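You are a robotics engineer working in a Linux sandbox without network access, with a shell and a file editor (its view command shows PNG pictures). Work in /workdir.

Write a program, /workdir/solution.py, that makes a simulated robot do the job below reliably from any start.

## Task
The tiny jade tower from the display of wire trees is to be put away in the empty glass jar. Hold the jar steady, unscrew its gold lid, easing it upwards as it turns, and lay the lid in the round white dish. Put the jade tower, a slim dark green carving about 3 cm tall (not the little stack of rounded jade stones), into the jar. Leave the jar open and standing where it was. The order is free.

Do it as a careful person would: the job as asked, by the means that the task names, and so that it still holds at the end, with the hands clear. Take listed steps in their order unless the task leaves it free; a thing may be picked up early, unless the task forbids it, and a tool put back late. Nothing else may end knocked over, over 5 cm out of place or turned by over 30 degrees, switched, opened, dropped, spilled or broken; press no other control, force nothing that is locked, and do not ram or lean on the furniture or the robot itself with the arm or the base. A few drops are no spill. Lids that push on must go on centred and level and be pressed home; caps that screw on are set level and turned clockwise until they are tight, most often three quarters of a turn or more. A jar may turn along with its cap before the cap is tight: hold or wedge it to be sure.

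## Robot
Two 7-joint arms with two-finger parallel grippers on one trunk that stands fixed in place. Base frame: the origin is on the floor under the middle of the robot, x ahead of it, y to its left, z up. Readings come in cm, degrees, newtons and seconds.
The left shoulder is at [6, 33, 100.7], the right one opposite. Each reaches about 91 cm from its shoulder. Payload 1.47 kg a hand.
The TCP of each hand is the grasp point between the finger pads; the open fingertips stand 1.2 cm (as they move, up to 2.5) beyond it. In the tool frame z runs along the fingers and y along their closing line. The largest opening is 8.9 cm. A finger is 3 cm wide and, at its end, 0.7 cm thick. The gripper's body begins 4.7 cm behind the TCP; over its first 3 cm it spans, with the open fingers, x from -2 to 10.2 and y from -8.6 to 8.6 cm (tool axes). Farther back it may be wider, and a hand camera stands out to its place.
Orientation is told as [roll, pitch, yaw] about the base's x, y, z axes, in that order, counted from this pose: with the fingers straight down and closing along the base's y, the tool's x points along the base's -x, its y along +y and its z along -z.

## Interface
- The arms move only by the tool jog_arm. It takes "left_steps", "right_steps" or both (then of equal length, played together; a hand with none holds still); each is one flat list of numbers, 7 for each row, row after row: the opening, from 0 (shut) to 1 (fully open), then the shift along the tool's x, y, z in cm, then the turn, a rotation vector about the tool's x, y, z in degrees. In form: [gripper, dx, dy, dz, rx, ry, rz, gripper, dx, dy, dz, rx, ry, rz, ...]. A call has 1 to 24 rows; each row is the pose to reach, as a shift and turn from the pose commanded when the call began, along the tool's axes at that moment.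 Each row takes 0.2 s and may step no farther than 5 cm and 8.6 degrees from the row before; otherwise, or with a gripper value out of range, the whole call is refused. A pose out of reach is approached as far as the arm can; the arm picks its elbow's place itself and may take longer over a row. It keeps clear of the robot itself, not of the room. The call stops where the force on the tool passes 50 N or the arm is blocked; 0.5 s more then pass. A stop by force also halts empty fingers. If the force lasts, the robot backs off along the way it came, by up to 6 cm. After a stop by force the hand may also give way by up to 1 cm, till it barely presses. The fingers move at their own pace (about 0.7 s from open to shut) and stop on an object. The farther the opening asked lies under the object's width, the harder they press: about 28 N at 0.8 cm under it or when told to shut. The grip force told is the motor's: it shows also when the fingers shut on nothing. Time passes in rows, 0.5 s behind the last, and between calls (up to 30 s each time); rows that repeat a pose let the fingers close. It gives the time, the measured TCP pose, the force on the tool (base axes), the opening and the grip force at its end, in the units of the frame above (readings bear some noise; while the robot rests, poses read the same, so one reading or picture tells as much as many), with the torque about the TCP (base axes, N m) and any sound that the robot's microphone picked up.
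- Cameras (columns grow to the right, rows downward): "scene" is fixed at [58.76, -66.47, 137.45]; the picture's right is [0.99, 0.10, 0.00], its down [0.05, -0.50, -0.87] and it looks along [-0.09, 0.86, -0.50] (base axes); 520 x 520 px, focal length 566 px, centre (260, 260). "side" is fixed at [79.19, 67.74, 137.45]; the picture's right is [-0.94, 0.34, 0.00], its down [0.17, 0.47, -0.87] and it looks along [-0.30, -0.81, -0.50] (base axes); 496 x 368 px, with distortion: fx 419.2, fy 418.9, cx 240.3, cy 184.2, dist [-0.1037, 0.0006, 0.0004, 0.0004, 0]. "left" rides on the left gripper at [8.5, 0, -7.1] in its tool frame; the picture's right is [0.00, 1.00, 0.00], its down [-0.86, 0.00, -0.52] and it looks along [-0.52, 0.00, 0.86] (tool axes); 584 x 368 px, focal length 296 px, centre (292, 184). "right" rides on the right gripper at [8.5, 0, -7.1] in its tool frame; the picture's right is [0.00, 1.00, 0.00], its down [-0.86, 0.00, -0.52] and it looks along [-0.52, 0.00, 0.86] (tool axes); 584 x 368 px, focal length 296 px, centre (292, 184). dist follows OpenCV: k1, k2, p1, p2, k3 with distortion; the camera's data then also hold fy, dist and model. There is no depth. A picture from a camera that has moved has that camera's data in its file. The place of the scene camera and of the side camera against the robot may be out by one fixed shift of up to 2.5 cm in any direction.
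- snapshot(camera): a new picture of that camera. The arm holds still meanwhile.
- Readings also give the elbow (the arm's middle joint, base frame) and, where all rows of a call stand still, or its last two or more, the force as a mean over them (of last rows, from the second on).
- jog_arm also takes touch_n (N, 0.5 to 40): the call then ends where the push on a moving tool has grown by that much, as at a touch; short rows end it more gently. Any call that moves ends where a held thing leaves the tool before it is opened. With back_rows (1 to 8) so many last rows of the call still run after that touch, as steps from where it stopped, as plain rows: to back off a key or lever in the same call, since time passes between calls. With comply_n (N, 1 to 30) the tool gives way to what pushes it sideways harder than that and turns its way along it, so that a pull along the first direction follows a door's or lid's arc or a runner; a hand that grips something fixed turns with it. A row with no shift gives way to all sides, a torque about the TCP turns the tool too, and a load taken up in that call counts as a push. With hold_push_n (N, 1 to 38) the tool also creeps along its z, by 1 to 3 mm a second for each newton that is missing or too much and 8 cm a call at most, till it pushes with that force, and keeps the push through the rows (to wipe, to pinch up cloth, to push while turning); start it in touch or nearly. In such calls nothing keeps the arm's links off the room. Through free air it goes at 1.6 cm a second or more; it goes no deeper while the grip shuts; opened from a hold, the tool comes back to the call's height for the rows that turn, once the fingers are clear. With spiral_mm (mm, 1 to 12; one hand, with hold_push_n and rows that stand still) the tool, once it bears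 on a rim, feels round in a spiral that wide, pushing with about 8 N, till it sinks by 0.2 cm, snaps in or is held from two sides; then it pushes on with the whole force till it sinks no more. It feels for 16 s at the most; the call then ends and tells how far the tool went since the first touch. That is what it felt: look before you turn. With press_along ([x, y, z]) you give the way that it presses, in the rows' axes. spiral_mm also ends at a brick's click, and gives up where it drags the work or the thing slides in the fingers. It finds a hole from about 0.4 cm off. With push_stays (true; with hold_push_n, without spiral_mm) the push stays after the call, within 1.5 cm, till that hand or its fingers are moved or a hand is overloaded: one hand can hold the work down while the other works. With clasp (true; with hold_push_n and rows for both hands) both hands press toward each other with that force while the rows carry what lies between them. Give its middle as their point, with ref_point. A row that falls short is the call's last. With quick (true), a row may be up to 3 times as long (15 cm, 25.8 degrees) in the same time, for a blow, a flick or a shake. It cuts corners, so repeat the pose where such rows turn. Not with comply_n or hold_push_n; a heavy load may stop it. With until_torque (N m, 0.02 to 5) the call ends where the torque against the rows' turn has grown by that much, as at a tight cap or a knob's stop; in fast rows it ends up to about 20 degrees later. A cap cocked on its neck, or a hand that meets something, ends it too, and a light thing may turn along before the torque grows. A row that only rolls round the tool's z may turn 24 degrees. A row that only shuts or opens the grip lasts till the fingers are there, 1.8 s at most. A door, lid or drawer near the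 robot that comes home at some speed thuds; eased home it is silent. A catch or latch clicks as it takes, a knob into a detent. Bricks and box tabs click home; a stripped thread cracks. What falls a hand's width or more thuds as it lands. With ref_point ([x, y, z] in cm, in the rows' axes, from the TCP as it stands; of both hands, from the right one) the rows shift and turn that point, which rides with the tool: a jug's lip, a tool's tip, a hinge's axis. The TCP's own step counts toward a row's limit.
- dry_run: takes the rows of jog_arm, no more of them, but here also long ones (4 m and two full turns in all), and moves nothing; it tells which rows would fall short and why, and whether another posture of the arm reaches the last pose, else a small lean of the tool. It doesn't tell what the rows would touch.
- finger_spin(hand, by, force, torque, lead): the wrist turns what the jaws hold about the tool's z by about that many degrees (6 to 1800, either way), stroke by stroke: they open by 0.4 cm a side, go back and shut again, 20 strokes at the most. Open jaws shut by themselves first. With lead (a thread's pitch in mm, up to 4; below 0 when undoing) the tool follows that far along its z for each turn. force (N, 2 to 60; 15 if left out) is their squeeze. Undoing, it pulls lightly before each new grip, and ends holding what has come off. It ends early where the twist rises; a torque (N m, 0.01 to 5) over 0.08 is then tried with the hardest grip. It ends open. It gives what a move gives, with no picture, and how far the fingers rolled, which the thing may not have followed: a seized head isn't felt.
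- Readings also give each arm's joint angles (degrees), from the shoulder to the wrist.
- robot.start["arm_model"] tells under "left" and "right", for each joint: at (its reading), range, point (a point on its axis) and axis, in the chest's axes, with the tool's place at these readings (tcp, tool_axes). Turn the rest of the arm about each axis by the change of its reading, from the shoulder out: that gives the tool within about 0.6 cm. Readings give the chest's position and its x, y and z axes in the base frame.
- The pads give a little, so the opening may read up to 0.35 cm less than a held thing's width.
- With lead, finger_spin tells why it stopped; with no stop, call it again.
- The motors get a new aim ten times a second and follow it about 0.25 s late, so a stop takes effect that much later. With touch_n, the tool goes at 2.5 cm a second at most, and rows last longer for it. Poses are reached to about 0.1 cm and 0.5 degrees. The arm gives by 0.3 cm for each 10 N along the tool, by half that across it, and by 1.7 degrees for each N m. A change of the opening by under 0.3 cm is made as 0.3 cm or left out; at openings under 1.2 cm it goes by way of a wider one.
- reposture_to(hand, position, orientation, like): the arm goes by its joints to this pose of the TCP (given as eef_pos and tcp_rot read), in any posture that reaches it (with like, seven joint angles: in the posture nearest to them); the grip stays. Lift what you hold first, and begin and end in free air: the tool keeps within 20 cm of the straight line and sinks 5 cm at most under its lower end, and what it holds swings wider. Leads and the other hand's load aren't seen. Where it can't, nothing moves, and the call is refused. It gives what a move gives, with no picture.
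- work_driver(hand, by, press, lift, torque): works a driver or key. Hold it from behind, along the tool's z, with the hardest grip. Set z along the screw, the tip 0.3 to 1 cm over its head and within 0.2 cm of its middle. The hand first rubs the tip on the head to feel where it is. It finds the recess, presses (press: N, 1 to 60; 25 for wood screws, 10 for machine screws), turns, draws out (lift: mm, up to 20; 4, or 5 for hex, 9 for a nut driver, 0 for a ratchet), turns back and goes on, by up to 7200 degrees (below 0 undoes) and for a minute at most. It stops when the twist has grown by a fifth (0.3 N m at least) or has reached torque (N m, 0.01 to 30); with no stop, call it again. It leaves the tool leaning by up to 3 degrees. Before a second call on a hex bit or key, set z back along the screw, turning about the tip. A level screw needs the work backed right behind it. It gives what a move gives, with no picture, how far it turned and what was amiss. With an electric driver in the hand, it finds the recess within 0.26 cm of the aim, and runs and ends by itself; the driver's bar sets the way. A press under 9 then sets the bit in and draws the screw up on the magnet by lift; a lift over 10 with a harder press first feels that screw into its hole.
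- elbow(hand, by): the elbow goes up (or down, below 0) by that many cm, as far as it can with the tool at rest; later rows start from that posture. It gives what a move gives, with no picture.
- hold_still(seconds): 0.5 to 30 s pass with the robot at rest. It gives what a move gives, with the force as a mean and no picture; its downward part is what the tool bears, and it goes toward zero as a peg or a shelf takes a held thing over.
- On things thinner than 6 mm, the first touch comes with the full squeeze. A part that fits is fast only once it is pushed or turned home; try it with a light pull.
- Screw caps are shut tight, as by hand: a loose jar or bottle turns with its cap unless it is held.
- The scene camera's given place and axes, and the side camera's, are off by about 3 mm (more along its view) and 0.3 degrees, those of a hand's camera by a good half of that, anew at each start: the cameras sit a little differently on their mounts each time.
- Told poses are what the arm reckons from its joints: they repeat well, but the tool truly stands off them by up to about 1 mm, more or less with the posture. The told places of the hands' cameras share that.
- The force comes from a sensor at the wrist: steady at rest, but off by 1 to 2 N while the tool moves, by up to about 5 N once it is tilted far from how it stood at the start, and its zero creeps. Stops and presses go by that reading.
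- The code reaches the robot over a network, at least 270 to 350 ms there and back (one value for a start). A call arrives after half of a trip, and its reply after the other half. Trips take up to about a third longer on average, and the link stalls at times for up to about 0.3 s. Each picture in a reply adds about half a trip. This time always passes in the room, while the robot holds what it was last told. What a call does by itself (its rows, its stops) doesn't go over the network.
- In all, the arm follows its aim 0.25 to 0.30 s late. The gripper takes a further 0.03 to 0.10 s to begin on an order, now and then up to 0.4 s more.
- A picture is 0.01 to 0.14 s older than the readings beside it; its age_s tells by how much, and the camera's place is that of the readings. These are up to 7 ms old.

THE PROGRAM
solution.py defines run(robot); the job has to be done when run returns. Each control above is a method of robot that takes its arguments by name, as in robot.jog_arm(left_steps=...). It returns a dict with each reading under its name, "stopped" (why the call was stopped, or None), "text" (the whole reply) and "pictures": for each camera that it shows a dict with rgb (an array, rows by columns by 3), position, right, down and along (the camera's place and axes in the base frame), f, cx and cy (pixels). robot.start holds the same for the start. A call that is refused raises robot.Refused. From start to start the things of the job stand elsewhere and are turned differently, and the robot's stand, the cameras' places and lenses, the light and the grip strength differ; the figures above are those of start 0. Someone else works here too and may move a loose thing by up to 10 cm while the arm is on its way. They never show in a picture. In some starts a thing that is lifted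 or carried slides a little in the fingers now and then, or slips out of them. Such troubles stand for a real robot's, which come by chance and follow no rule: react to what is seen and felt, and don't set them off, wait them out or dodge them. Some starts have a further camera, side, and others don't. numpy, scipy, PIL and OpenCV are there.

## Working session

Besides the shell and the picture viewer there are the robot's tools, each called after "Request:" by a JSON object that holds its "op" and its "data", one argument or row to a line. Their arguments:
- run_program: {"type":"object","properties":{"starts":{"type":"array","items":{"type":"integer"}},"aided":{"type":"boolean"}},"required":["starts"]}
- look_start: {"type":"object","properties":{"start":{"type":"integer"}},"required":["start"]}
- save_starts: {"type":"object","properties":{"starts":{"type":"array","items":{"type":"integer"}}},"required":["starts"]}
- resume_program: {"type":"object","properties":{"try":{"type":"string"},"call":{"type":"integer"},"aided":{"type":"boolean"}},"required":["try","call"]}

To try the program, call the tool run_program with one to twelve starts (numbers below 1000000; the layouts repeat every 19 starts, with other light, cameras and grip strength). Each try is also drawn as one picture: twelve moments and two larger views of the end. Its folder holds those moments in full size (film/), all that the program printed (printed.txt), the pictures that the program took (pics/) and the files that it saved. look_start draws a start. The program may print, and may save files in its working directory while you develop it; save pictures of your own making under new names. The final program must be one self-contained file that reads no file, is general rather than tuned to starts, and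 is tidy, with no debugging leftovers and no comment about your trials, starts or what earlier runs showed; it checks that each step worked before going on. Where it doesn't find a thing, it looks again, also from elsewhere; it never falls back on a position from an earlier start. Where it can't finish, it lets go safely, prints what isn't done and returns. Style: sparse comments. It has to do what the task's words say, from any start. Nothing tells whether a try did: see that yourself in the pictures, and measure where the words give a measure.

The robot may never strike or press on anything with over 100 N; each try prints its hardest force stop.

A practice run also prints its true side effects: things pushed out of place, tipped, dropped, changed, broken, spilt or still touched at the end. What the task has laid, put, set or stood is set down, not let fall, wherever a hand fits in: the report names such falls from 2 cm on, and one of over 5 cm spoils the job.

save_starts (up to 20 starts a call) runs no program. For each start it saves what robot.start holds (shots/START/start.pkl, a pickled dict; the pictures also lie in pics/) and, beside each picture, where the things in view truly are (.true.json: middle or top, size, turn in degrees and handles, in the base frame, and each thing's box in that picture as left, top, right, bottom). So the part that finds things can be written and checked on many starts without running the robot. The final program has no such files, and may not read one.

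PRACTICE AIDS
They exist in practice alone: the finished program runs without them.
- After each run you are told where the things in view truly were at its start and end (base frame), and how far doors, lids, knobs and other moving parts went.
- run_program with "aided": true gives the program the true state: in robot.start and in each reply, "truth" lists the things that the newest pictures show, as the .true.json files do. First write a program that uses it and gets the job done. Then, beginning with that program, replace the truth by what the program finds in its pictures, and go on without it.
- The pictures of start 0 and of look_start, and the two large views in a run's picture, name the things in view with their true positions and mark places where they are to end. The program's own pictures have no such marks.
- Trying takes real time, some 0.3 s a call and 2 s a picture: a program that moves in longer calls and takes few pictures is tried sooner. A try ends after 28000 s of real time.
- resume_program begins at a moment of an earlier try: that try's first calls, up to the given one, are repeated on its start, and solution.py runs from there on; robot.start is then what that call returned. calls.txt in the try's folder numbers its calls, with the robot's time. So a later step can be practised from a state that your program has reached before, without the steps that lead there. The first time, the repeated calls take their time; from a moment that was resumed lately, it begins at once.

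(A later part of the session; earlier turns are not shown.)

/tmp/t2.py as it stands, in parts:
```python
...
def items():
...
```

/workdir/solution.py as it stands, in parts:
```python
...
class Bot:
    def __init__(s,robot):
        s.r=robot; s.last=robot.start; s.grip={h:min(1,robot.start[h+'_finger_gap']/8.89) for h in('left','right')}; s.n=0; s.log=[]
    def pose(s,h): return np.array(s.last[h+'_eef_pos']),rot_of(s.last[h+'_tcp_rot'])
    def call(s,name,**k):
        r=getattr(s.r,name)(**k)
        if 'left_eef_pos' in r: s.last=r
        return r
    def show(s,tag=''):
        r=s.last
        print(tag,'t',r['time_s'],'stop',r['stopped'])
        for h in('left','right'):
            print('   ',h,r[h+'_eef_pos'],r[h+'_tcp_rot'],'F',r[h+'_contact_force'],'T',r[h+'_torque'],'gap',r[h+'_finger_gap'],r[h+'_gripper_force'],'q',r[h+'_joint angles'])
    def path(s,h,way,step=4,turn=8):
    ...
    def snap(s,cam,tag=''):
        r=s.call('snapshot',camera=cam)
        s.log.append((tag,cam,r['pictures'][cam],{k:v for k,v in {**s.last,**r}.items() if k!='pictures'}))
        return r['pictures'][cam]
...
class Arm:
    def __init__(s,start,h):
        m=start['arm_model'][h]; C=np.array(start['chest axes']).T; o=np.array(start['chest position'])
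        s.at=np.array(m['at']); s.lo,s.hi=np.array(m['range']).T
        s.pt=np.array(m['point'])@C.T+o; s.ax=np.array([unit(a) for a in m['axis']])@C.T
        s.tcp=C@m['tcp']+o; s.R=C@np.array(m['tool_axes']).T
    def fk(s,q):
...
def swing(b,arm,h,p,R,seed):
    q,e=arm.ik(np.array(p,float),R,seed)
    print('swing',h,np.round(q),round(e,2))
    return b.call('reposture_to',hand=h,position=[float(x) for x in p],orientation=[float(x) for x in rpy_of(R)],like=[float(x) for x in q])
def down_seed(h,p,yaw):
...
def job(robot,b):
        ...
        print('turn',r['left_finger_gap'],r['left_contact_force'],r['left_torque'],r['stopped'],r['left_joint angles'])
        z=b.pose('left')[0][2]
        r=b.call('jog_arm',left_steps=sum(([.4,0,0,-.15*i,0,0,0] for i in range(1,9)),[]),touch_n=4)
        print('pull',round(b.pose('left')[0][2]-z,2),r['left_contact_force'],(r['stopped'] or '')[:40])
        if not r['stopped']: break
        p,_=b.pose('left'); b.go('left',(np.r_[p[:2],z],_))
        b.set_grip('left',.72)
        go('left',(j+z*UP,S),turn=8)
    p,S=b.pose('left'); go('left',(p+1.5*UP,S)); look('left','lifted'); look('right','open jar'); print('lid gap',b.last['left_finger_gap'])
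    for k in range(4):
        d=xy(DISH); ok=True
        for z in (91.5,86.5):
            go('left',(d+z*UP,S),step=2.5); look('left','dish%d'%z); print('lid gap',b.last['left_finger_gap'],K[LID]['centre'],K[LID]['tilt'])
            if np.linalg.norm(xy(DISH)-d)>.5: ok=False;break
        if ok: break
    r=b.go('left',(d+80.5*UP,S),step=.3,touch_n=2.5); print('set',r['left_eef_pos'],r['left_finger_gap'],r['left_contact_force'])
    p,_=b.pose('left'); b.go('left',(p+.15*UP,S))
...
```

View /tmp/m.png

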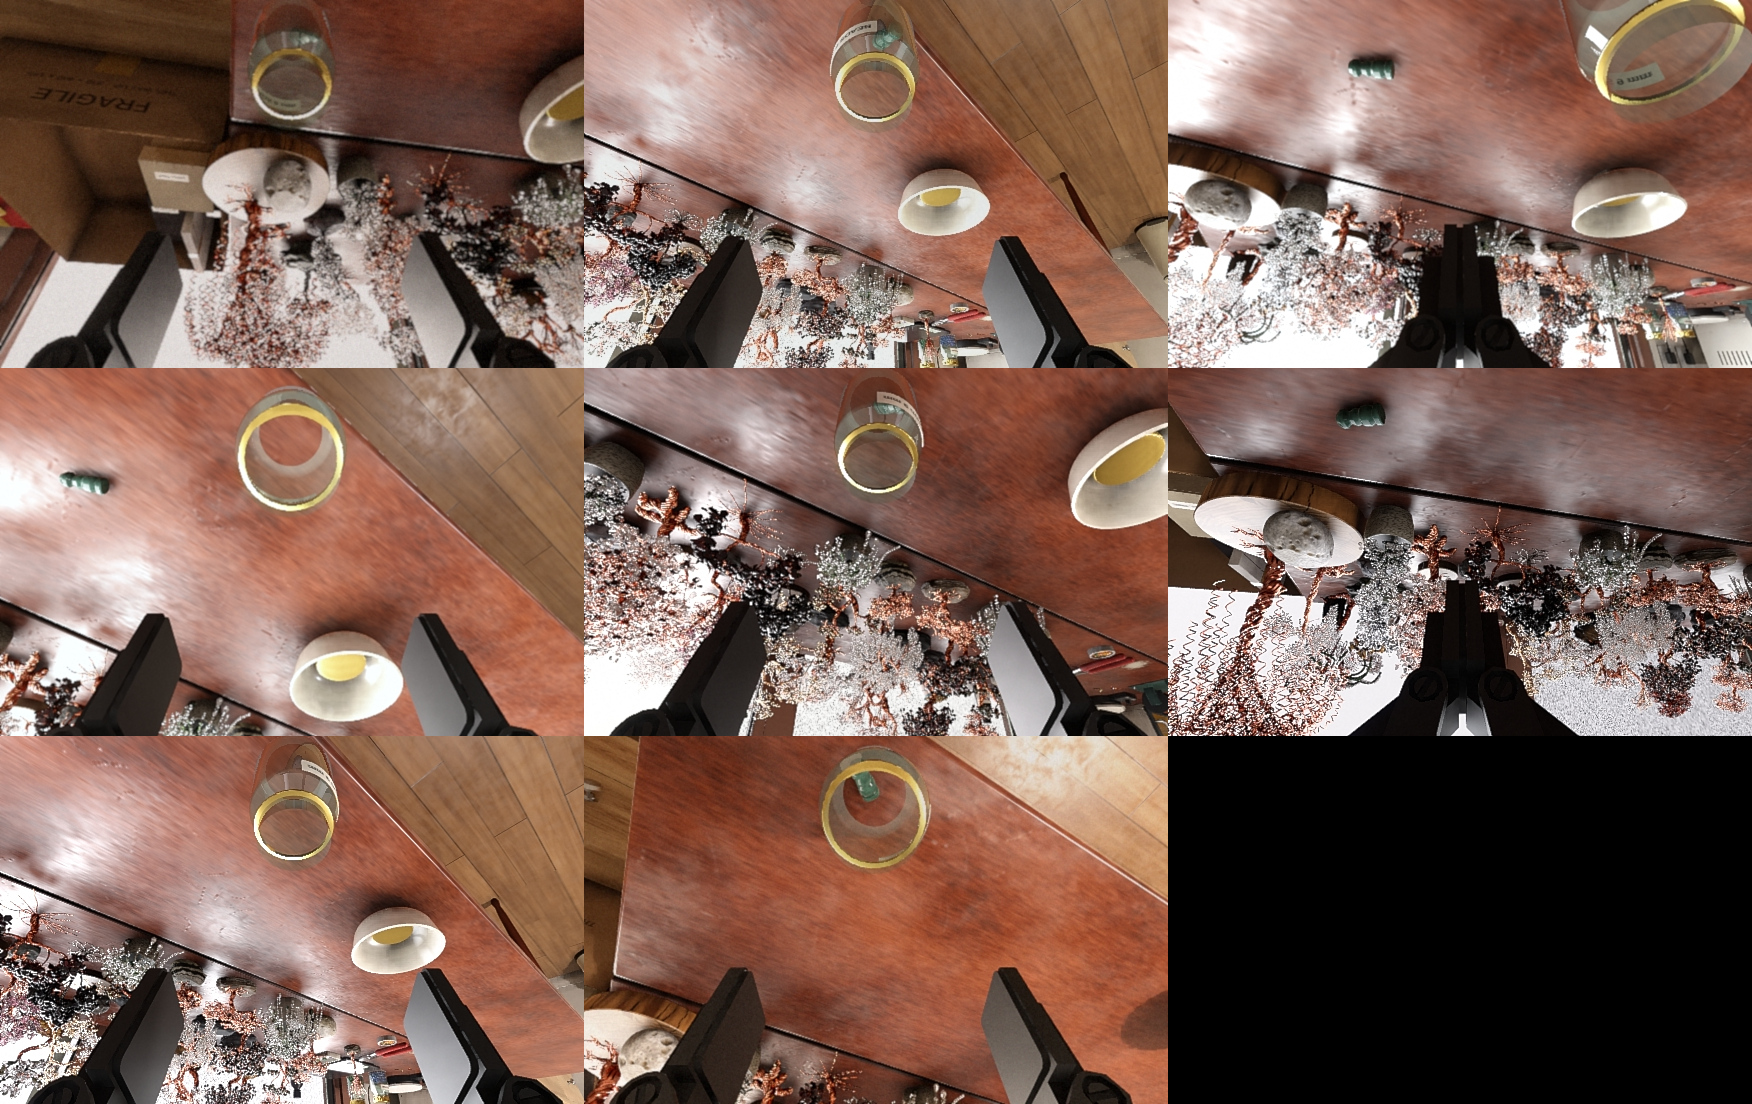

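```bash
cd /workdir && cat > dev/main.py <<'E'
"""Open the glass jar, lay its lid in the dish and put the jade tower into the jar.

Lengths are in cm and angles in degrees. A pose is a pair (position, rotation matrix).
"""
from itertools import product

import cv2
import numpy as np
from scipy.spatial.transform import Rotation

TABLE = 78.0
WORK_AREA = (32, -25), (78, 68)
JAR_RADIUS, JAR_RIM = 3.1, TABLE + 9.3
LID_WIDTH, LID_HEIGHT, LID_TOP = 5.25, 1.5, TABLE + 9.65
DISH_RADIUS, DISH_RIM = 5.55, TABLE + 5.1
TOWER_WIDTH, TOWER_LENGTH = 1.3, 3.2
FULL_GAP = 8.89
UP = np.array([0., 0., 1.])
DOWNWARD = np.diag([-1., 1., -1.])
HOLD_POSTURE = [36, 10, -5, 130, 125, 55, -150]


class Failed(Exception):
    """A step did not work."""


# Geometry

def distance(a, b):
    return np.linalg.norm(np.subtract(a, b))


def flat(heading):
    return np.array([np.cos(np.radians(heading)), np.sin(np.radians(heading)), 0])


def heading_of(v):
    return np.degrees(np.arctan2(v[1], v[0]))


def wrap(angle):
    return (angle + 180) % 360 - 180


def at_height(point, z):
    return np.array([point[0], point[1], z], float)


def lean(heading, tilt, roll=0):
    """Fingers leaning by tilt from straight down toward heading; the camera trails unless rolled."""
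    return Rotation.from_euler('ZYZ', [heading, -tilt, roll], degrees=True).as_matrix() @ DOWNWARD


def turn_between(a, b):
    return Rotation.from_matrix(a.T @ b).as_rotvec(degrees=True)


def shifted(pose, shift):
    return pose[0] + shift, pose[1]


def fingertip(gap):
    """How far the fingertips stand beyond the TCP."""
    return np.sqrt(5.5 ** 2 - (gap / 2 - .9) ** 2) - 3


def hand_points(pose, gap):
    finger = [(x, side * (gap / 2 + out), fingertip(gap) - back)
              for x, side in product((-1.5, 0, 1.5), (-1, 1))
              for out, back in ((.7, 0), (1.2, 2), (2.2, 3.5), (3.4, 5), (4.6, 7))]
    body = [*product((-2.4, 3.8), (-5.2, -2, 2, 5.2), (-4.7, -8, -12)),
            *product((-5.6,), (-3, 0, 3), (-8.3, -12)), *product((-4, 4), (-4, 4), (-16, -22))]
    camera = [(x, y, z) for x, z in ((6, -6.5), (9.5, -6.75), (10.8, -8.7)) for y in (-1.3, 1.3)]
    return pose[0] + np.array(finger + body + camera) @ pose[1].T


def clearance(points, cylinders):
    """Least distance from the points to upright cylinders given as (centre of the top, radius)."""
    return min((np.maximum(np.linalg.norm((points - top)[:, :2], axis=1) - radius, points[:, 2] - top[2]).min()
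                for top, radius in cylinders), default=np.inf)


# Pictures

def project(pic, points):
    d = np.asarray(points, float) - pic['position']
    z = np.maximum(d @ pic['along'], 1e-3)
    x, y = d @ pic['right'] / z, d @ pic['down'] / z
    if 'dist' in pic:
        k1, k2, p1, p2, k3 = pic['dist']
        r = np.minimum(x * x + y * y, 1.5)
        s = 1 + k1 * r + k2 * r * r + k3 * r ** 3
        x, y = (x * s + 2 * p1 * x * y + p2 * (r + 2 * x * x),
                y * s + p1 * (r + 2 * y * y) + 2 * p2 * x * y)
    return np.stack([pic['f'] * x + pic['cx'], pic.get('fy', pic['f']) * y + pic['cy']], -1) - .5


def ray(pic, pixel):
    x, y = (pixel + .5 - (pic['cx'], pic['cy'])) / pic['f']
    d = np.array([x, y, 1]) @ [pic['right'], pic['down'], pic['along']]
    return d / np.linalg.norm(d)


def plane_view(pic, low, high, z, res):
    """The picture's log colours on a level grid: grid points, colours and which are in view."""
    xs, ys = (np.arange(low[i], high[i] + res / 2, res) for i in (0, 1))
    grid = np.stack([*np.meshgrid(xs, ys), np.full((len(ys), len(xs)), z)], -1)
    blur = max(.6, .4 * res * pic['f'] / distance(grid.mean((0, 1)), pic['position']))
    u, v = np.moveaxis(np.clip(project(pic, grid), -9, 9999).astype(np.float32), -1, 0)
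    height, width = pic['rgb'].shape[:2]
    seen = (u >= 0) & (u <= width - 1) & (v >= 0) & (v <= height - 1)
    return grid, cv2.remap(log_colours(pic, blur), u, v, cv2.INTER_LINEAR, borderMode=cv2.BORDER_REPLICATE), seen


def log_colours(pic, blur):
    return cv2.GaussianBlur(np.log(pic['rgb'].astype(np.float32) + 20), (0, 0), blur)


def spread(layer, kernel):
    return cv2.filter2D(np.float32(layer), -1, np.float32(kernel), borderType=cv2.BORDER_CONSTANT)


def is_yellow(img, least=.07):
    r, g, b = np.moveaxis(img, -1, 0)
    return (g - .62 * r - .38 * b > least) & (r > g - .03) & (g > 4.2)


def is_gold(img):
    """Yellow, or burnt out by glare."""
    return is_yellow(img, .03) | (img[..., :2].min(-1) > 5.45)


def is_white(img):
    r, g, b = np.moveaxis(img, -1, 0)
    return (b - r > -.35) & (g - r > -.15) & (g > 4.7)


def greenness(img):
    r, g, b = np.moveaxis(img, -1, 0)
    return np.minimum.reduce([g - (r + b) / 2, g - r + .05, g - b + .03]) * (g < 5.3)


def coloured_area(pic, centre, radius, colour):
    """Area in cm2 that shows the colour within a level circle."""
    res = .08
    grid, img, seen = plane_view(pic, centre - radius, centre + radius, centre[2], res)
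    return (colour(img) & seen & (np.linalg.norm(grid - centre, axis=-1) < radius)).sum() * res ** 2


class Round:
    """A thing known by level circular edges at one height and the colour of a band between two radii."""

    def __init__(self, name, z, radii, band, colour, hollow=False):
        self.name, self.z, self.radii, self.band, self.colour, self.hollow = name, z, radii, band, colour, hollow
        self.at = None

    def best_in(self, pic, low, high, res):
        pad = int((max(self.radii) + .6) / res)
        grid, img, seen = plane_view(pic, np.subtract(low, pad * res), np.add(high, pad * res), self.z, res)
        smooth = cv2.GaussianBlur(img, (0, 0), .8)
        gx, gy = (cv2.Sobel(smooth, -1, *order) / (8 * res) for order in ((1, 0), (0, 1)))
        weight = seen / ((gx * gx + gy * gy).sum(-1) + .16)
        u, v = np.meshgrid(*[res * np.arange(-pad, pad + 1)] * 2)
        r, angle = np.hypot(u, v), 2 * np.arctan2(v, u)
        ring = sum(np.exp(-.5 * ((r - radius) / max(.7 * res, .06)) ** 2) for radius in self.radii)
        ring /= ring.sum()
        # Share of the circle along which the picture has an edge that runs with it.
        edge = (spread((gx * gx - gy * gy).sum(-1) * weight, ring * np.cos(angle))
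                + spread(2 * (gx * gy).sum(-1) * weight, ring * np.sin(angle)))
        band = (r >= self.band[0]) & (r <= self.band[1])
        share = spread(self.colour(img) & seen, band / band.sum())
        if self.hollow:
            core = r < .7 * self.band[0]
            share -= spread(is_yellow(img), core / core.sum())
        score = (edge * np.clip(share / .6, 0, 1))[pad:-pad, pad:-pad]
        best = np.unravel_index(score.argmax(), score.shape)
        return score[best], grid[pad:-pad, pad:-pad][best]

    def match(self, pic, span=None):
        area = WORK_AREA if span is None else (self.at - span, self.at + span)
        score, centre = self.best_in(pic, *area, .15)
        return score, self.best_in(pic, centre - .3, centre + .3, .05)[1]

    def find(self, pics):
        score, centre = max((self.match(pic) for pic in pics), key=lambda m: m[0])
        if score > .5:
            self.at = centre
        return score > .5

    def sight(self, pic, span=13):
        """Look near the last place; a partly hidden thing counts only if it hasn't moved."""
        score, centre = self.match(pic, span)
        if score > .5:
            self.at = centre
        return score > .5 or (score > .33 and distance(centre, self.at) < .8)


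def green_blobs(pic):
    """Centre and covariance, in pixels, of each green patch."""
    layer = greenness(log_colours(pic, .8))
    mask = cv2.morphologyEx(np.uint8(layer > .06), cv2.MORPH_CLOSE, np.ones((3, 3)))
    _, labels, stats, _ = cv2.connectedComponentsWithStats(mask)
    patches = (np.nonzero(labels == i) for i in np.flatnonzero(stats[1:, cv2.CC_STAT_AREA] >= 15) + 1)
    return [(np.array([u.mean(), v.mean()]), np.cov(u, v))
            for v, u in patches if np.percentile(layer[v, u], 80) > .085]


def matrix_root(m):
    values, vectors = np.linalg.eigh(m)
    return vectors * np.sqrt(np.maximum(values, 0))[..., None, :] @ np.swapaxes(vectors, -1, -2)


class Tower:
    """The green thing whose outline in two views fits a rod of the tower's size."""

    name = 'tower'
    AXES = np.array([UP] + [flat(a) * np.cos(e) + UP * np.sin(e)
                            for e in np.radians(range(0, 90, 15)) for a in range(0, 360, 5)])
    SPREADS = .3 ** 2 * np.eye(3) + (.92 ** 2 - .3 ** 2) * AXES[:, :, None] * AXES[:, None]

    def __init__(self):
        self.at = self.axis = None

    def fit(self, pics, blobs):
        rays = [ray(pic, pixel) for pic, (pixel, _) in zip(pics, blobs)]
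        if rays[0] @ rays[1] > np.cos(np.radians(10)):
            return None
        across = [np.eye(3) - np.outer(d, d) for d in rays]
        centre = np.linalg.solve(sum(across), sum(m @ pic['position'] for m, pic in zip(across, pics)))
        miss = np.linalg.norm(across[0] @ (centre - pics[0]['position']))
        if miss > .5 or not TABLE - .5 < centre[2] < TABLE + 16:
            return None
        squares = 0
        for pic, (_, cov) in zip(pics, blobs):
            slope = (project(pic, centre + .01 * np.eye(3)) - project(pic, centre)).T / .01
            scale = pic['f'] / distance(centre, pic['position'])
            gaps = matrix_root(slope @ self.SPREADS @ slope.T) - matrix_root(cov)
            squares = squares + (gaps ** 2).sum((1, 2)) / scale ** 2 / 2
        return np.sqrt(squares.min()), centre, self.AXES[squares.argmin()]

    def find(self, pics):
        """Pair the last picture with each of the others."""
        fits = (self.fit((pics[-1], other), blobs) for other in pics[:-1]
                for blobs in product(green_blobs(pics[-1]), green_blobs(other)))
        good = [fit for fit in fits if fit and fit[0] < .2]
        if good:
            _, self.at, self.axis = min(good, key=lambda fit: fit[0])
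        return bool(good)

    def sight(self, pic):
        scale = pic['f'] / distance(self.at, pic['position'])
        return any(distance(pixel, project(pic, self.at)) < .7 * scale for pixel, _ in green_blobs(pic))


# Arms

class Link:
    """Calls to the robot, and its latest readings."""

    def __init__(self, robot):
        self.robot, self.readings = robot, robot.start

    def call(self, control, **arguments):
        try:
            reply = getattr(self.robot, control)(**arguments)
        except self.robot.Refused as error:
            raise Failed(f'{control} was refused: {error}') from error
        if 'left_eef_pos' in reply:
            self.readings = reply
        return reply

    def picture(self, camera):
        return self.call('snapshot', camera=camera)['pictures'][camera]


class Hand:
    def __init__(self, link, name, rest):
        self.link, self.name, self.rest = link, name, rest
        start = link.robot.start
        model, chest, origin = start['arm_model'][name], np.array(start['chest axes']), start['chest position']
        self.zero, self.limits = np.array(model['at']), np.array(model['range']).T
        self.pivots = np.array(model['point']) @ chest + origin
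        self.axes = np.array(model['axis']) @ chest
        self.axes /= np.linalg.norm(self.axes, axis=1, keepdims=True)
        self.tool = np.array(model['tcp']) @ chest + origin, (np.array(model['tool_axes']) @ chest).T
        self.shoulder = self.pivots[1]
        self.opening = FULL_GAP
        self.load = None

    def read(self, key):
        return self.link.readings[f'{self.name}_{key}']

    @property
    def pose(self):
        rotation = Rotation.from_euler('xyz', self.read('tcp_rot'), degrees=True).as_matrix()
        return np.array(self.read('eef_pos')), rotation @ DOWNWARD

    @property
    def gap(self):
        return self.read('finger_gap')

    def bearing(self, point):
        return heading_of(point - self.shoulder)

    def look(self):
        return self.link.picture(self.name)

    def forward(self, joints):
        turns = Rotation.from_rotvec(self.axes * (joints - self.zero)[:, None], degrees=True).as_matrix()
        rotation, shift, pivots, axes = np.eye(3), np.zeros(3), [], []
        for pivot, axis, turn in zip(self.pivots, self.axes, turns):
            pivots.append(rotation @ pivot + shift)
            axes.append(rotation @ axis)
            shift = rotation @ (pivot - turn @ pivot) + shift
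            rotation = rotation @ turn
        return rotation @ self.tool[0] + shift, rotation @ self.tool[1], np.array(pivots), np.array(axes)

    def solve(self, pose, posture=None):
        """Joint angles for the pose near the posture (elbow up if none is given), or None."""
        if posture is None:
            side = 1 if self.name == 'right' else -1
            bearing, heading = self.bearing(pose[0]), heading_of(-pose[1][:, 0])
            posture = [side * bearing, 0, 0, 100, 0, 80, wrap(side * (bearing - heading) - 180)]
        joints = np.array(posture, float)
        for step in range(50):
            position, rotation, pivots, axes = self.forward(joints)
            error = np.r_[pose[0] - position, 20 * Rotation.from_matrix(pose[1] @ rotation.T).as_rotvec()]
            jacobian = np.c_[np.cross(axes, position - pivots), 20 * axes].T
            inverse = jacobian.T @ np.linalg.inv(jacobian @ jacobian.T + .5 * np.eye(6))
            change = np.degrees(inverse @ error)
            if step < 35:
                change += .2 * (np.eye(7) - inverse @ jacobian) @ (posture - joints)
            joints = np.clip(joints + change / max(1, abs(change).max() / 15), self.limits[0] + 6, self.limits[1] - 6)
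        return joints if np.linalg.norm(error) < .2 else None

    def jog(self, rows, touch=None):
        """Play rows of shift and turn; True if a touch ended them."""
        steps = [float(x) for row in rows for x in (self.opening / FULL_GAP, *row)]
        guard = {'touch_n': touch} if touch else {}
        stopped = self.link.call('jog_arm', **{f'{self.name}_steps': steps}, **guard)['stopped']
        if self.load is not None and (self.gap < self.opening + .35 or 'left the tool' in (stopped or '')):
            self.load = None
            raise Failed(f'the {self.name} hand lost what it held')
        if stopped and not touch:
            raise Failed(f'the {self.name} arm was stopped: {stopped}')
        return bool(stopped)

    def move(self, *poses, step=4., touch=None):
        """Go through the poses along straight lines; True if a touch ended the move."""
        path = [self.pose]
        for position, rotation in poses:
            start, turn = path[-1], turn_between(path[-1][1], rotation)
            count = int(max(distance(position, start[0]) / step, np.linalg.norm(turn) / 7.5)) + 1
            path += [(start[0] + (position - start[0]) * s,
                      start[1] @ Rotation.from_rotvec(turn * s, degrees=True).as_matrix())
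                     for s in np.arange(1, count + 1) / count]
        for first in range(1, len(path), 24):
            part = path[first:first + 24]
            position, rotation = self.pose
            if self.jog([(*(p - position) @ rotation, *turn_between(rotation, r)) for p, r in part], touch):
                return True
            position, rotation = self.pose
            if distance(position, part[-1][0]) > .8 or np.linalg.norm(turn_between(rotation, part[-1][1])) > 4:
                raise Failed(f'the {self.name} arm fell short of its aim')
        return False

    def rise(self, z):
        position, rotation = self.pose
        if position[2] < z:
            self.move((at_height(position, z), rotation))

    def travel(self, pose, posture=None):
        """Cross free air, turning the wrist the way its range allows, and that away from the display."""
        goal, joints = self.solve(pose, posture), np.array(self.read('joint angles'))
        if goal is None:
            raise Failed(f'the {self.name} arm cannot reach its aim')
        here, via = self.pose[0], []
        if abs(goal[6] - joints[6]) > 110:
            for s in np.linspace(0, 1, 5):
                position = here + (pose[0] - here) * s
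                position = at_height((min(position[0], 56), position[1]), max(position[2], TABLE + 19))
                out = position - self.shoulder
                position -= flat(heading_of(out)) * max(0, np.hypot(*out[:2]) - 58)
                via.append((position, self.forward(joints + (goal - joints) * s)[1]))
        self.move(*via, pose)

    def swing(self, pose, posture=None):
        joints = self.solve(pose, posture)
        angles = Rotation.from_matrix(pose[1] @ DOWNWARD).as_euler('xyz', degrees=True)
        self.link.call('reposture_to', hand=self.name, position=pose[0].tolist(),
                       orientation=angles.tolist(), like=joints.tolist())
        if distance(self.pose[0], pose[0]) > 2:
            raise Failed(f'the {self.name} arm did not change its posture')

    def set_fingers(self, opening):
        self.opening = min(opening, FULL_GAP)
        self.jog([(0,) * 6] * 2)

    def grasp(self, width):
        self.set_fingers(max(0, width - 1.7))
        if abs(self.gap - width) > .6:
            raise Failed(f'the {self.name} hand closed to {self.gap:.1f} cm, not {width:.1f} cm')

    def carry(self, centre):
        """Note where the middle of the grasped thing lies in the tool frame."""
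        position, rotation = self.pose
        self.load = (centre - position) @ rotation * (1, 0, 1)

    def release(self, by):
        self.load = None
        self.set_fingers(self.gap + by)


# The job

class Job:
    def __init__(self, robot):
        self.link = Link(robot)
        self.left = Hand(self.link, 'left', (np.array([48., 56., TABLE + 28]), lean(265, 0)))
        self.right = Hand(self.link, 'right', (np.array([46., -20., TABLE + 28]), lean(-5, 15)))
        self.ready = np.array([48., -2., TABLE + 25]), lean(61, 80, 180)
        self.fixed_cameras = [name for name in robot.start['pictures'] if name not in ('left', 'right')]
        disc = (LID_WIDTH / 2,), (0, 2.3), is_gold
        self.shut_jar = Round('jar', LID_TOP, *disc)
        self.open_jar = Round('open jar', TABLE + 8, (2.3, 2.65), (2.38, 2.58), is_gold, hollow=True)
        self.loose_lid = Round('lid', TABLE + LID_HEIGHT, *disc)
        self.dish = Round('dish', DISH_RIM, (DISH_RADIUS,), (4.3, 5.3), is_white)
        self.tower = Tower()
        self.jar = self.shut_jar
        self.hold = None
        self.stand = None
        self.lid_done = self.tower_done = False

    # Looking and planning

    def search(self, hand, thing):
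        """Look over the whole table, with the hand's camera from several places and with the fixed ones."""
        if thing.find([hand.look()]) or thing.find([self.link.picture(name) for name in self.fixed_cameras]):
            return
        rotation = hand.pose[1]
        for x, y in product((48, 56), (50, 32, 15) if hand is self.left else (-2, 12, -16)):
            try:
                hand.move((np.array([x, y, TABLE + 27]), rotation))
            except Failed:
                continue
            if thing.find([hand.look()]):
                return
        raise Failed(f'the {thing.name} was not found')

    def obstacles(self, but=None):
        things = (self.jar, JAR_RIM + .3 * (self.jar is self.shut_jar), JAR_RADIUS), (self.dish, DISH_RIM, DISH_RADIUS)
        found = [(at_height(thing.at, top), radius) for thing, top, radius in things
                 if thing is not but and thing.at is not None]
        if self.stand is not None:
            # The stone under the tower, the low plants beside it and the tall trees behind it.
            found += [(self.stand, 3), (self.stand + (1, 33, 5), 28), (self.stand + (101.2, 0, 22), 100)]
        return found

    def choose(self, thing, options, posture=None):
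        """The cheapest of (cost, hand, gap, poses, ...) that is clear of other things and within reach."""
        obstacles = self.obstacles(but=thing)
        rated = []
        for cost, hand, gap, poses, *more in options:
            points = np.vstack([hand_points(pose, gap) for pose in poses])
            room = clearance(points, obstacles)
            if room > .2:
                toward_display = points[points[:, 2] < TABLE + 26, 0].max(initial=0) - max(thing.at[0], 64)
                rated.append((cost + max(0, 1 - room) * 2 + max(0, toward_display) / 4, hand, gap, poses, *more))
        for _, hand, gap, poses, *more in sorted(rated, key=lambda option: option[0]):
            if all(hand.solve(pose, posture) is not None for pose in (poses[0], poses[-1])):
                return hand, gap, poses, *more
        raise Failed(f'there is no clear way to the {thing.name}')

    def approach(self, thing, options, posture=None):
        """Close in stage by stage, looking after each, and begin anew if the thing has moved."""
        for _ in range(5):
            aim = thing.at
            hand, gap, poses, *more = self.choose(thing, options(), posture)
            self.make_way_for(hand)
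            if hand.load is None:
                hand.opening = gap
            hand.travel(poses[0], posture)
            for stage, pose in enumerate(poses):
                if stage and hand.move(shifted(pose, thing.at - aim), step=1, touch=3):
                    seen = False
                    break
                last = thing.at
                seen = thing.sight(hand.look())
                if not seen or distance(thing.at, last) > 1:
                    break
            else:
                return hand, shifted(pose, thing.at - aim), *more
            self.back_off(hand, poses[0][0][2])
            if thing is self.tower:
                self.find_tower()
            elif not seen:
                self.search(hand, thing)
        raise Failed(f'the {thing.name} could not be approached')

    def back_off(self, hand, z):
        """Rise to z, drawing back first if the hand is under the trees."""
        position, rotation = hand.pose
        if self.stand is not None and position[0] > self.stand[0] - 8 and position[2] > self.stand[2]:
            hand.move((position + (-3, 0, .6), rotation), (position + (-7, 0, 5), rotation), step=1)
        hand.rise(z)

    def park(self, hand):
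        if distance(hand.pose[0], hand.rest[0]) < 2:
            return
        if hand.pose[1][2, 0] > .7:
            hand.move(self.ready)
            hand.swing(hand.rest)
        else:
            hand.opening = FULL_GAP
            hand.travel(hand.rest)

    def make_way_for(self, hand):
        if not self.hold:
            self.park(self.left if hand is self.right else self.right)

    def overlook(self, thing, hands):
        """A picture from nearly straight above the thing."""
        def options():
            for hand, turn, tilt in product(hands, range(0, 360, 20), (0, -15)):
                heading = heading_of(-hand.pose[1][:, 0]) + turn
                rotation = lean(heading, tilt)
                camera = at_height(thing.at - 3 * flat(heading), TABLE + 25)
                cost = abs(wrap(turn)) / 60 + abs(tilt) / 30 + 3 * hands.index(hand)
                yield cost, hand, FULL_GAP, [(camera - rotation @ (8.5, 0, -7.1), rotation)]
        return self.approach(thing, options)[0].look()

    # The lid

    def survey(self):
        pictures = self.link.robot.start['pictures']
        for thing in (self.shut_jar, self.dish):
            if not thing.find([pictures['left'], pictures['right']]):
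                thing.find(pictures.values())
        self.left.swing(self.left.rest)

    def hold_jar(self):
        def options():
            for turn in (27, 20, 34, 12, 42):
                heading = self.right.bearing(self.jar.at) + turn
                grip = at_height(self.jar.at, TABLE + 5.2) - .7 * flat(heading)
                yield abs(turn - 27) / 7, self.right, FULL_GAP, [
                    (grip - back * flat(heading) + up * UP, lean(heading, 80, 180))
                    for back, up in ((10, 13), (4.5, 5), (0, 0))], heading

        if self.jar.at is None:
            self.search(self.left, self.jar)
        self.park(self.left)
        self.right.swing(self.ready, HOLD_POSTURE)
        _, pose, heading = self.approach(self.jar, options, HOLD_POSTURE)
        self.right.move(pose, step=.5)
        self.hold = pose, heading
        self.right.grasp(2 * JAR_RADIUS)

    def release_jar(self):
        if self.hold:
            (pose, heading), self.hold = self.hold, None
            slid = (self.right.pose[0] - pose[0]) * (1, 1, 0)
            if np.linalg.norm(slid) > .7:
                self.right.move(shifted(self.right.pose, -slid), step=.5)
                self.jar.at = self.jar.at - slid
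            self.right.set_fingers(FULL_GAP)
            self.right.move(*(shifted(pose, up * UP - back * flat(heading)) for back, up in ((4.5, 5), (10, 13))))

    def unscrew(self):
        left, right, heading = self.left, self.right, self.hold[1]
        # The left hand's camera swings to and fro on the side away from the right hand.
        first, grip_z = lean(heading + 145, 0), LID_TOP + 1.05
        inward = -flat(left.bearing(self.jar.at))
        for slide in range(8):
            if left.solve((at_height(self.jar.at + slide * inward, grip_z + 6), first)) is not None:
                break
        if slide:
            right.move(shifted(right.pose, slide * inward), step=.5)
            self.jar.at = self.jar.at + slide * inward
        left.opening = LID_WIDTH + 1.9
        left.travel((at_height(self.jar.at + 8 * inward, grip_z + 11), first))
        left.move((at_height(self.jar.at, grip_z + 6), first))
        if not self.jar.sight(left.look(), span=2):
            raise Failed('the lid is not seen on the held jar')
        across = flat(heading + 90)
        self.jar.at = self.jar.at + across * ((right.pose[0] - self.jar.at) @ across)
        if left.move((at_height(self.jar.at, grip_z), first), step=.8, touch=4):
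            raise Failed('the fingers did not fit round the lid')
        for _ in range(16):
            left.grasp(LID_WIDTH)
            left.jog([(0, 0, -.02 * i, 0, 0, -10 * i) for i in range(1, 8)])
            turned = left.pose
            if not left.jog([(0, 0, -.15 * i, 0, 0, 0) for i in range(1, 9)], touch=4):
                break
            left.move(turned)
            left.release(1.2)
            left.move((at_height(self.jar.at, turned[0][2]), first))
        else:
            raise Failed('the lid did not come off')
        self.open_jar.at, self.jar = at_height(self.jar.at, self.open_jar.z), self.open_jar
        left.carry(left.pose[0] - 1.85 * UP)
        left.move(shifted(left.pose, 1.5 * UP))

    def pick_lid(self):
        def options():
            for heading, tilt in product(range(0, 360, 15), (0, 15, 30)):
                cost = tilt / 10 + abs(wrap(heading - heading_of(-self.left.pose[1][:, 0]))) / 90
                yield cost, self.left, LID_WIDTH + 1.6, self.poses_over(self.loose_lid.at, TABLE, heading, tilt, 0)

        self.search(self.left, self.loose_lid)
        _, pose = self.approach(self.loose_lid, options)
        self.take_flat(self.left, pose, at_height(self.loose_lid.at, TABLE + LID_HEIGHT / 2), LID_WIDTH)

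    def poses_over(self, centre, floor, heading, tilt, offset):
        """Stages down to 3 cm over a grasp of something low; offset is its place across the fingers."""
        rotation = lean(heading, tilt)
        tips = at_height(centre, floor + (1.5 - abs(offset)) * abs(rotation[2, 0]))
        return [(tips - rotation @ (offset, 0, 2.5) + up * UP, rotation) for up in (13, 3)]

    def take_flat(self, hand, pose, centre, width):
        """Feel for the surface beside the thing, grip it just above that and lift it."""
        hand.move(shifted(pose, -4.2 * UP), step=.3, touch=2)
        if hand.pose[0][2] > pose[0][2] - 2.2:
            raise Failed('the fingers came down on something')
        hand.move(shifted(hand.pose, (.2 + fingertip(width) - fingertip(hand.gap)) * UP))
        hand.grasp(width)
        hand.carry(centre)
        hand.move(shifted(hand.pose, 13 * UP), step=2)

    def lay_lid(self):
        left = self.left

        def options():
            for turn in range(0, 360, 20):
                rotation = Rotation.from_euler('z', turn, degrees=True).as_matrix() @ left.pose[1]
                yield abs(wrap(turn)) / 30, left, left.gap, [
                    (at_height(self.dish.at, DISH_RIM + up) - rotation @ left.load, rotation) for up in (7, 2.5)]

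        if self.dish.at is None:
            self.search(left, self.dish)
        _, pose = self.approach(self.dish, options)
        touched = left.move(shifted(pose, -7 * UP), step=.3, touch=2.5)
        if not touched or left.pose[0][2] > pose[0][2] - 3.5:
            raise Failed('the lid did not reach the bottom of the dish')
        left.move(shifted(left.pose, .15 * UP))
        left.release(.7)
        left.rise(TABLE + 19)

    def lid_in_dish(self):
        pic = self.overlook(self.dish, [self.left])
        centre = at_height(self.dish.at, TABLE + 2.2)
        laid = Round('lid', centre[2], self.loose_lid.radii, self.loose_lid.band, is_gold)
        laid.at = centre
        return laid.match(pic, 2.5)[0] > .55 or coloured_area(pic, centre, 4, is_yellow) > 10

    def put_lid_away(self):
        if self.jar is self.open_jar:
            self.shut_jar.at = at_height(self.jar.at, LID_TOP)
            self.left.travel((at_height(self.jar.at - 10 * flat(self.left.bearing(self.jar.at)), TABLE + 22),
                              lean(self.left.bearing(self.jar.at) - 25, 0)))
            pic = self.left.look()
            if not self.open_jar.sight(pic) and self.shut_jar.sight(pic, span=2):
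                self.jar = self.shut_jar
        if self.jar is self.shut_jar:
            self.hold_jar()
            self.unscrew()
            self.lay_lid()
        elif not self.lid_in_dish():
            self.pick_lid()
            self.lay_lid()
        self.lid_done = self.lid_in_dish()
        if not self.lid_done:
            raise Failed('the lid is not seen in the dish')

    # The tower

    def views_of(self, point):
        """Pictures from two sides of the point, as far as a hand gets there."""
        hand = self.right if point[1] < 16 else self.left
        heading = min(hand.bearing(point) - 22, 20)
        self.make_way_for(hand)
        hand.opening = FULL_GAP
        for side in (-1, 1):
            position = point - 9 * flat(heading) + 6 * side * flat(heading + 90)
            try:
                hand.travel((at_height(position, max(point[2] + 12, TABLE + 17)),
                             lean(heading - 8 * side, 20 if point[2] > TABLE + 4 else 10)))
            except Failed:
                continue
            yield hand.look()

    def find_tower(self):
        tower, pics = self.tower, []
        if tower.at is not None:
            pics += self.views_of(tower.at)
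            if tower.find(pics):
                return
        display = [(71, y, TABLE + 11) for y in (-6, 12, 32, 50)]
        table = [(x, y, TABLE) for y in (-4, 14, 32, 50) for x in (62, 48)]
        for point in display + table if self.stand is None else table + display:
            for pic in self.views_of(np.array(point, float)):
                pics.append(pic)
                if tower.find(pics):
                    tower.find(list(self.views_of(tower.at)))
                    return
        raise Failed('the tower was not found')

    def tower_grasps(self):
        centre, axis = self.tower.at, self.tower.axis
        hands = (self.right, 0), (self.left, 1)
        if axis[2] > .8:
            # Standing: take the upper half, coming in level, below the crowns of the trees.
            for (hand, cost), heading in product(hands, range(-180, 180, 15)):
                rotation = lean(heading, 33)
                grip = centre + .1 * UP - rotation @ (.2, 0, 2.45)
                stages = (7, max(4, JAR_RIM + 4 - grip[2])), (3.5, .5), (0, 0)
                yield 3 * cost + abs(heading) / 10, hand, 3., [
                    (grip - back * flat(heading) + up * UP, rotation) for back, up in stages], TOWER_WIDTH
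            return
        floor = TABLE if centre[2] < TABLE + 1.6 else centre[2] - TOWER_WIDTH / 2
        for (hand, cost), turn, tilt in product(hands, range(0, 360, 90), (0, 15, -15, 30, -30, 40)):
            endways = turn % 180 > 0
            width = TOWER_LENGTH if endways else TOWER_WIDTH
            poses = self.poses_over(centre, floor, heading_of(axis) + turn, tilt, 1.8 * np.sin(np.radians(tilt)))
            yield cost + 3 * endways + abs(tilt) / 12, hand, width + 1.6, poses, width

    def pick_tower(self):
        hand, pose, width = self.approach(self.tower, self.tower_grasps)
        if self.tower.axis[2] <= .8:
            self.take_flat(hand, pose, self.tower.at, width)
            return hand
        hand.grasp(width)
        hand.carry(self.tower.at)
        hand.move(shifted(pose, .6 * UP), step=1)
        self.back_off(hand, JAR_RIM + 6)
        return hand

    def drop_tower(self, hand):
        def options():
            for turn, tilt in product(range(0, 360, 15), (33, 25, 40, 12)):
                rotation = lean(hand.bearing(self.jar.at) - 20 + turn, tilt)
                cost = abs(wrap(turn)) / 30 + abs(tilt - 31) / 8
                yield cost, hand, hand.gap, [
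                    (at_height(self.jar.at, JAR_RIM + up) - rotation @ hand.load, rotation) for up in (5.7, 2.9)]

        _, pose = self.approach(self.jar, options)
        hand.move(shifted(pose, -2.6 * UP), step=.3, touch=1.5)
        if hand_points(hand.pose, hand.gap)[:, 2].min() > JAR_RIM + .5:
            raise Failed('the tower does not go into the mouth of the jar')
        hand.release(.45)
        hand.rise(JAR_RIM + 9)

    def tower_in_jar(self, hands):
        pic = self.overlook(self.jar, hands)
        return coloured_area(pic, at_height(self.jar.at, TABLE + 1.5), 2.7, lambda img: greenness(img) > .07) > .5

    def put_tower_away(self):
        if self.stand is not None and distance(self.tower.at[:2], self.jar.at[:2]) < 6:
            self.tower_done = self.tower_in_jar([self.right, self.left])
            if self.tower_done:
                return
        self.find_tower()
        if self.stand is None:
            self.stand = self.tower.at - TOWER_LENGTH / 2 * UP
        hand = self.pick_tower()
        try:
            self.drop_tower(hand)
        finally:
            self.tower.at = at_height(hand.pose[0], TABLE)
        self.tower_done = self.tower_in_jar([hand, self.left if hand is self.right else self.right])
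        if not self.tower_done:
            raise Failed('the tower is not seen in the jar')

    # Letting go and trying again

    def set_down(self, hand):
        hand.rise(JAR_RIM + 6)
        position, rotation = hand.pose
        spots = [np.array([x, y, TABLE + 1.]) for x in (48, 54, 60) for y in range(0, 50, 4)]
        for spot in sorted(spots, key=lambda spot: distance(spot, position)):
            pose = spot - rotation @ hand.load, rotation
            if clearance(hand_points(pose, FULL_GAP), self.obstacles()) > 3 and hand.solve(pose) is not None:
                hand.travel((at_height(pose[0], position[2]), rotation))
                hand.move(shifted(pose, 3 * UP))
                hand.move(shifted(pose, -UP), step=.3, touch=2)
                hand.release(1)
                if self.stand is not None:
                    self.tower.at = spot
                return

    def withdraw(self):
        """Set down whatever is held, let go of the jar and take both hands clear."""
        def free(hand):
            if hand.load is not None:
                self.set_down(hand)
            elif hand.gap > hand.opening + .35:
                hand.release(1)

        for step in (lambda: free(self.left), lambda: self.back_off(self.left, TABLE + 19),
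                     lambda: self.park(self.left), self.release_jar,
                     lambda: free(self.right), lambda: self.back_off(self.right, TABLE + 17),
                     lambda: self.park(self.right)):
            self.attempt(step)

    @staticmethod
    def attempt(step):
        try:
            step()
        except Failed as error:
            print(f'Problem: {error}.')
            return False
        return True

    def persist(self, step):
        for _ in range(5):
            worked = self.attempt(step)
            self.withdraw()
            if worked:
                return

    def do(self):
        self.attempt(self.survey)
        self.persist(self.put_lid_away)
        if self.jar is self.open_jar:
            self.persist(self.put_tower_away)
        checks = (self.jar is self.open_jar, 'the jar is not open'), (self.lid_done, 'the lid is not in the dish'), (
            self.tower_done, 'the tower is not in the jar')
        missing = [text for done, text in checks if not done]
        print(f'Not done: {"; ".join(missing)}.' if missing else 'Done: the lid is in the dish and the tower in the jar.')


def run(robot):
    Job(robot).do()
E
cat > dev/tail.py <<'E'


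# ---- development only ----
import pickle, traceback
_LOG=[]; _K={}; _NOTE=[]
_N={'empty bead jar':'jar','lid of the empty bead jar':'lid','bead dish':'dish','jade carving':'tower'}
_call=Link.call
def _dbg_call(self,control,**a):
    try: r=_call(self,control,**a)
    except Failed as e:
        _NOTE.append(f'REFUSED {e}'); raise
    tag='/'.join(f.name for f in traceback.extract_stack()[:-1] if f.filename==traceback.extract_stack()[-1].filename and f.name not in('run','do','persist','attempt','_dbg_call','picture','look','jog','<lambda>','<listcomp>','wrapped'))
    self.n=getattr(self,'n',0)+1
    for t in r.get('truth',[]):
        n=_N.get(t['name'])
        if n:
            if n in _K and n in('jar','dish') and distance(t['centre'],_K[n]['centre'])>1: print('MOVED',self.n,tag,n,_K[n]['centre'],'->',t['centre'])
            _K[n]=t
    R=self.readings
    _NOTE.append(f"{self.n} t={R['time_s']} {control} {tag} "+(a.get('camera') or ' '.join(f"{h[0]} {R[h+'_eef_pos']} {R[h+'_tcp_rot']} gap {R[h+'_finger_gap']} F {R[h+'_contact_force']} q {R[h+'_joint angles']}" for h in('left','right') if h+'_steps' in a or a.get('hand')==h))+f" {(r.get('stopped') or '')[:110]}"+(' '+' '.join(f"{n}={t['centre']},{t['tilt']}" for n,t in _K.items()) if control=='snapshot' else ''))
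    if control=='snapshot': _LOG.append((f'{self.n} {tag}',a['camera'],r['pictures'][a['camera']],{k:v for k,v in {**R,**r}.items() if k!='pictures'}))
    return r
Link.call=_dbg_call
def _trace(cls,name,show):
    f=getattr(cls,name)
    def wrapped(self,*a,**k):
        r=f(self,*a,**k); _NOTE.append(f'      {name}: '+show(self,r)); return r
    setattr(cls,name,wrapped)
_trace(Round,'match',lambda s,r:f'{s.name} {r[0]:.2f} {np.round(r[1],2)}')
_trace(Tower,'find',lambda s,r:f'{r} {s.at} {s.axis}')
_trace(Tower,'sight',lambda s,r:f'{r}')
_area=coloured_area
def coloured_area(*a):
    r=_area(*a); _NOTE.append(f'      area {r:.2f}'); return r
_run=run
def run(robot):
    np.set_printoptions(precision=2,suppress=True)
    for c,p in robot.start['pictures'].items(): _LOG.append(('0 start',c,p,{k:v for k,v in robot.start.items() if k!='pictures'}))
    try: _run(robot)
    finally:
        pickle.dump(_LOG,open('log.pkl','wb')); open('notes.txt','w').write('\n'.join(_NOTE)+'\n')
E
cat dev/main.py dev/tail.py > solution.py; python3 -c "import solution"; wc -l dev/main.py
```

```text
833 dev/main.py
```

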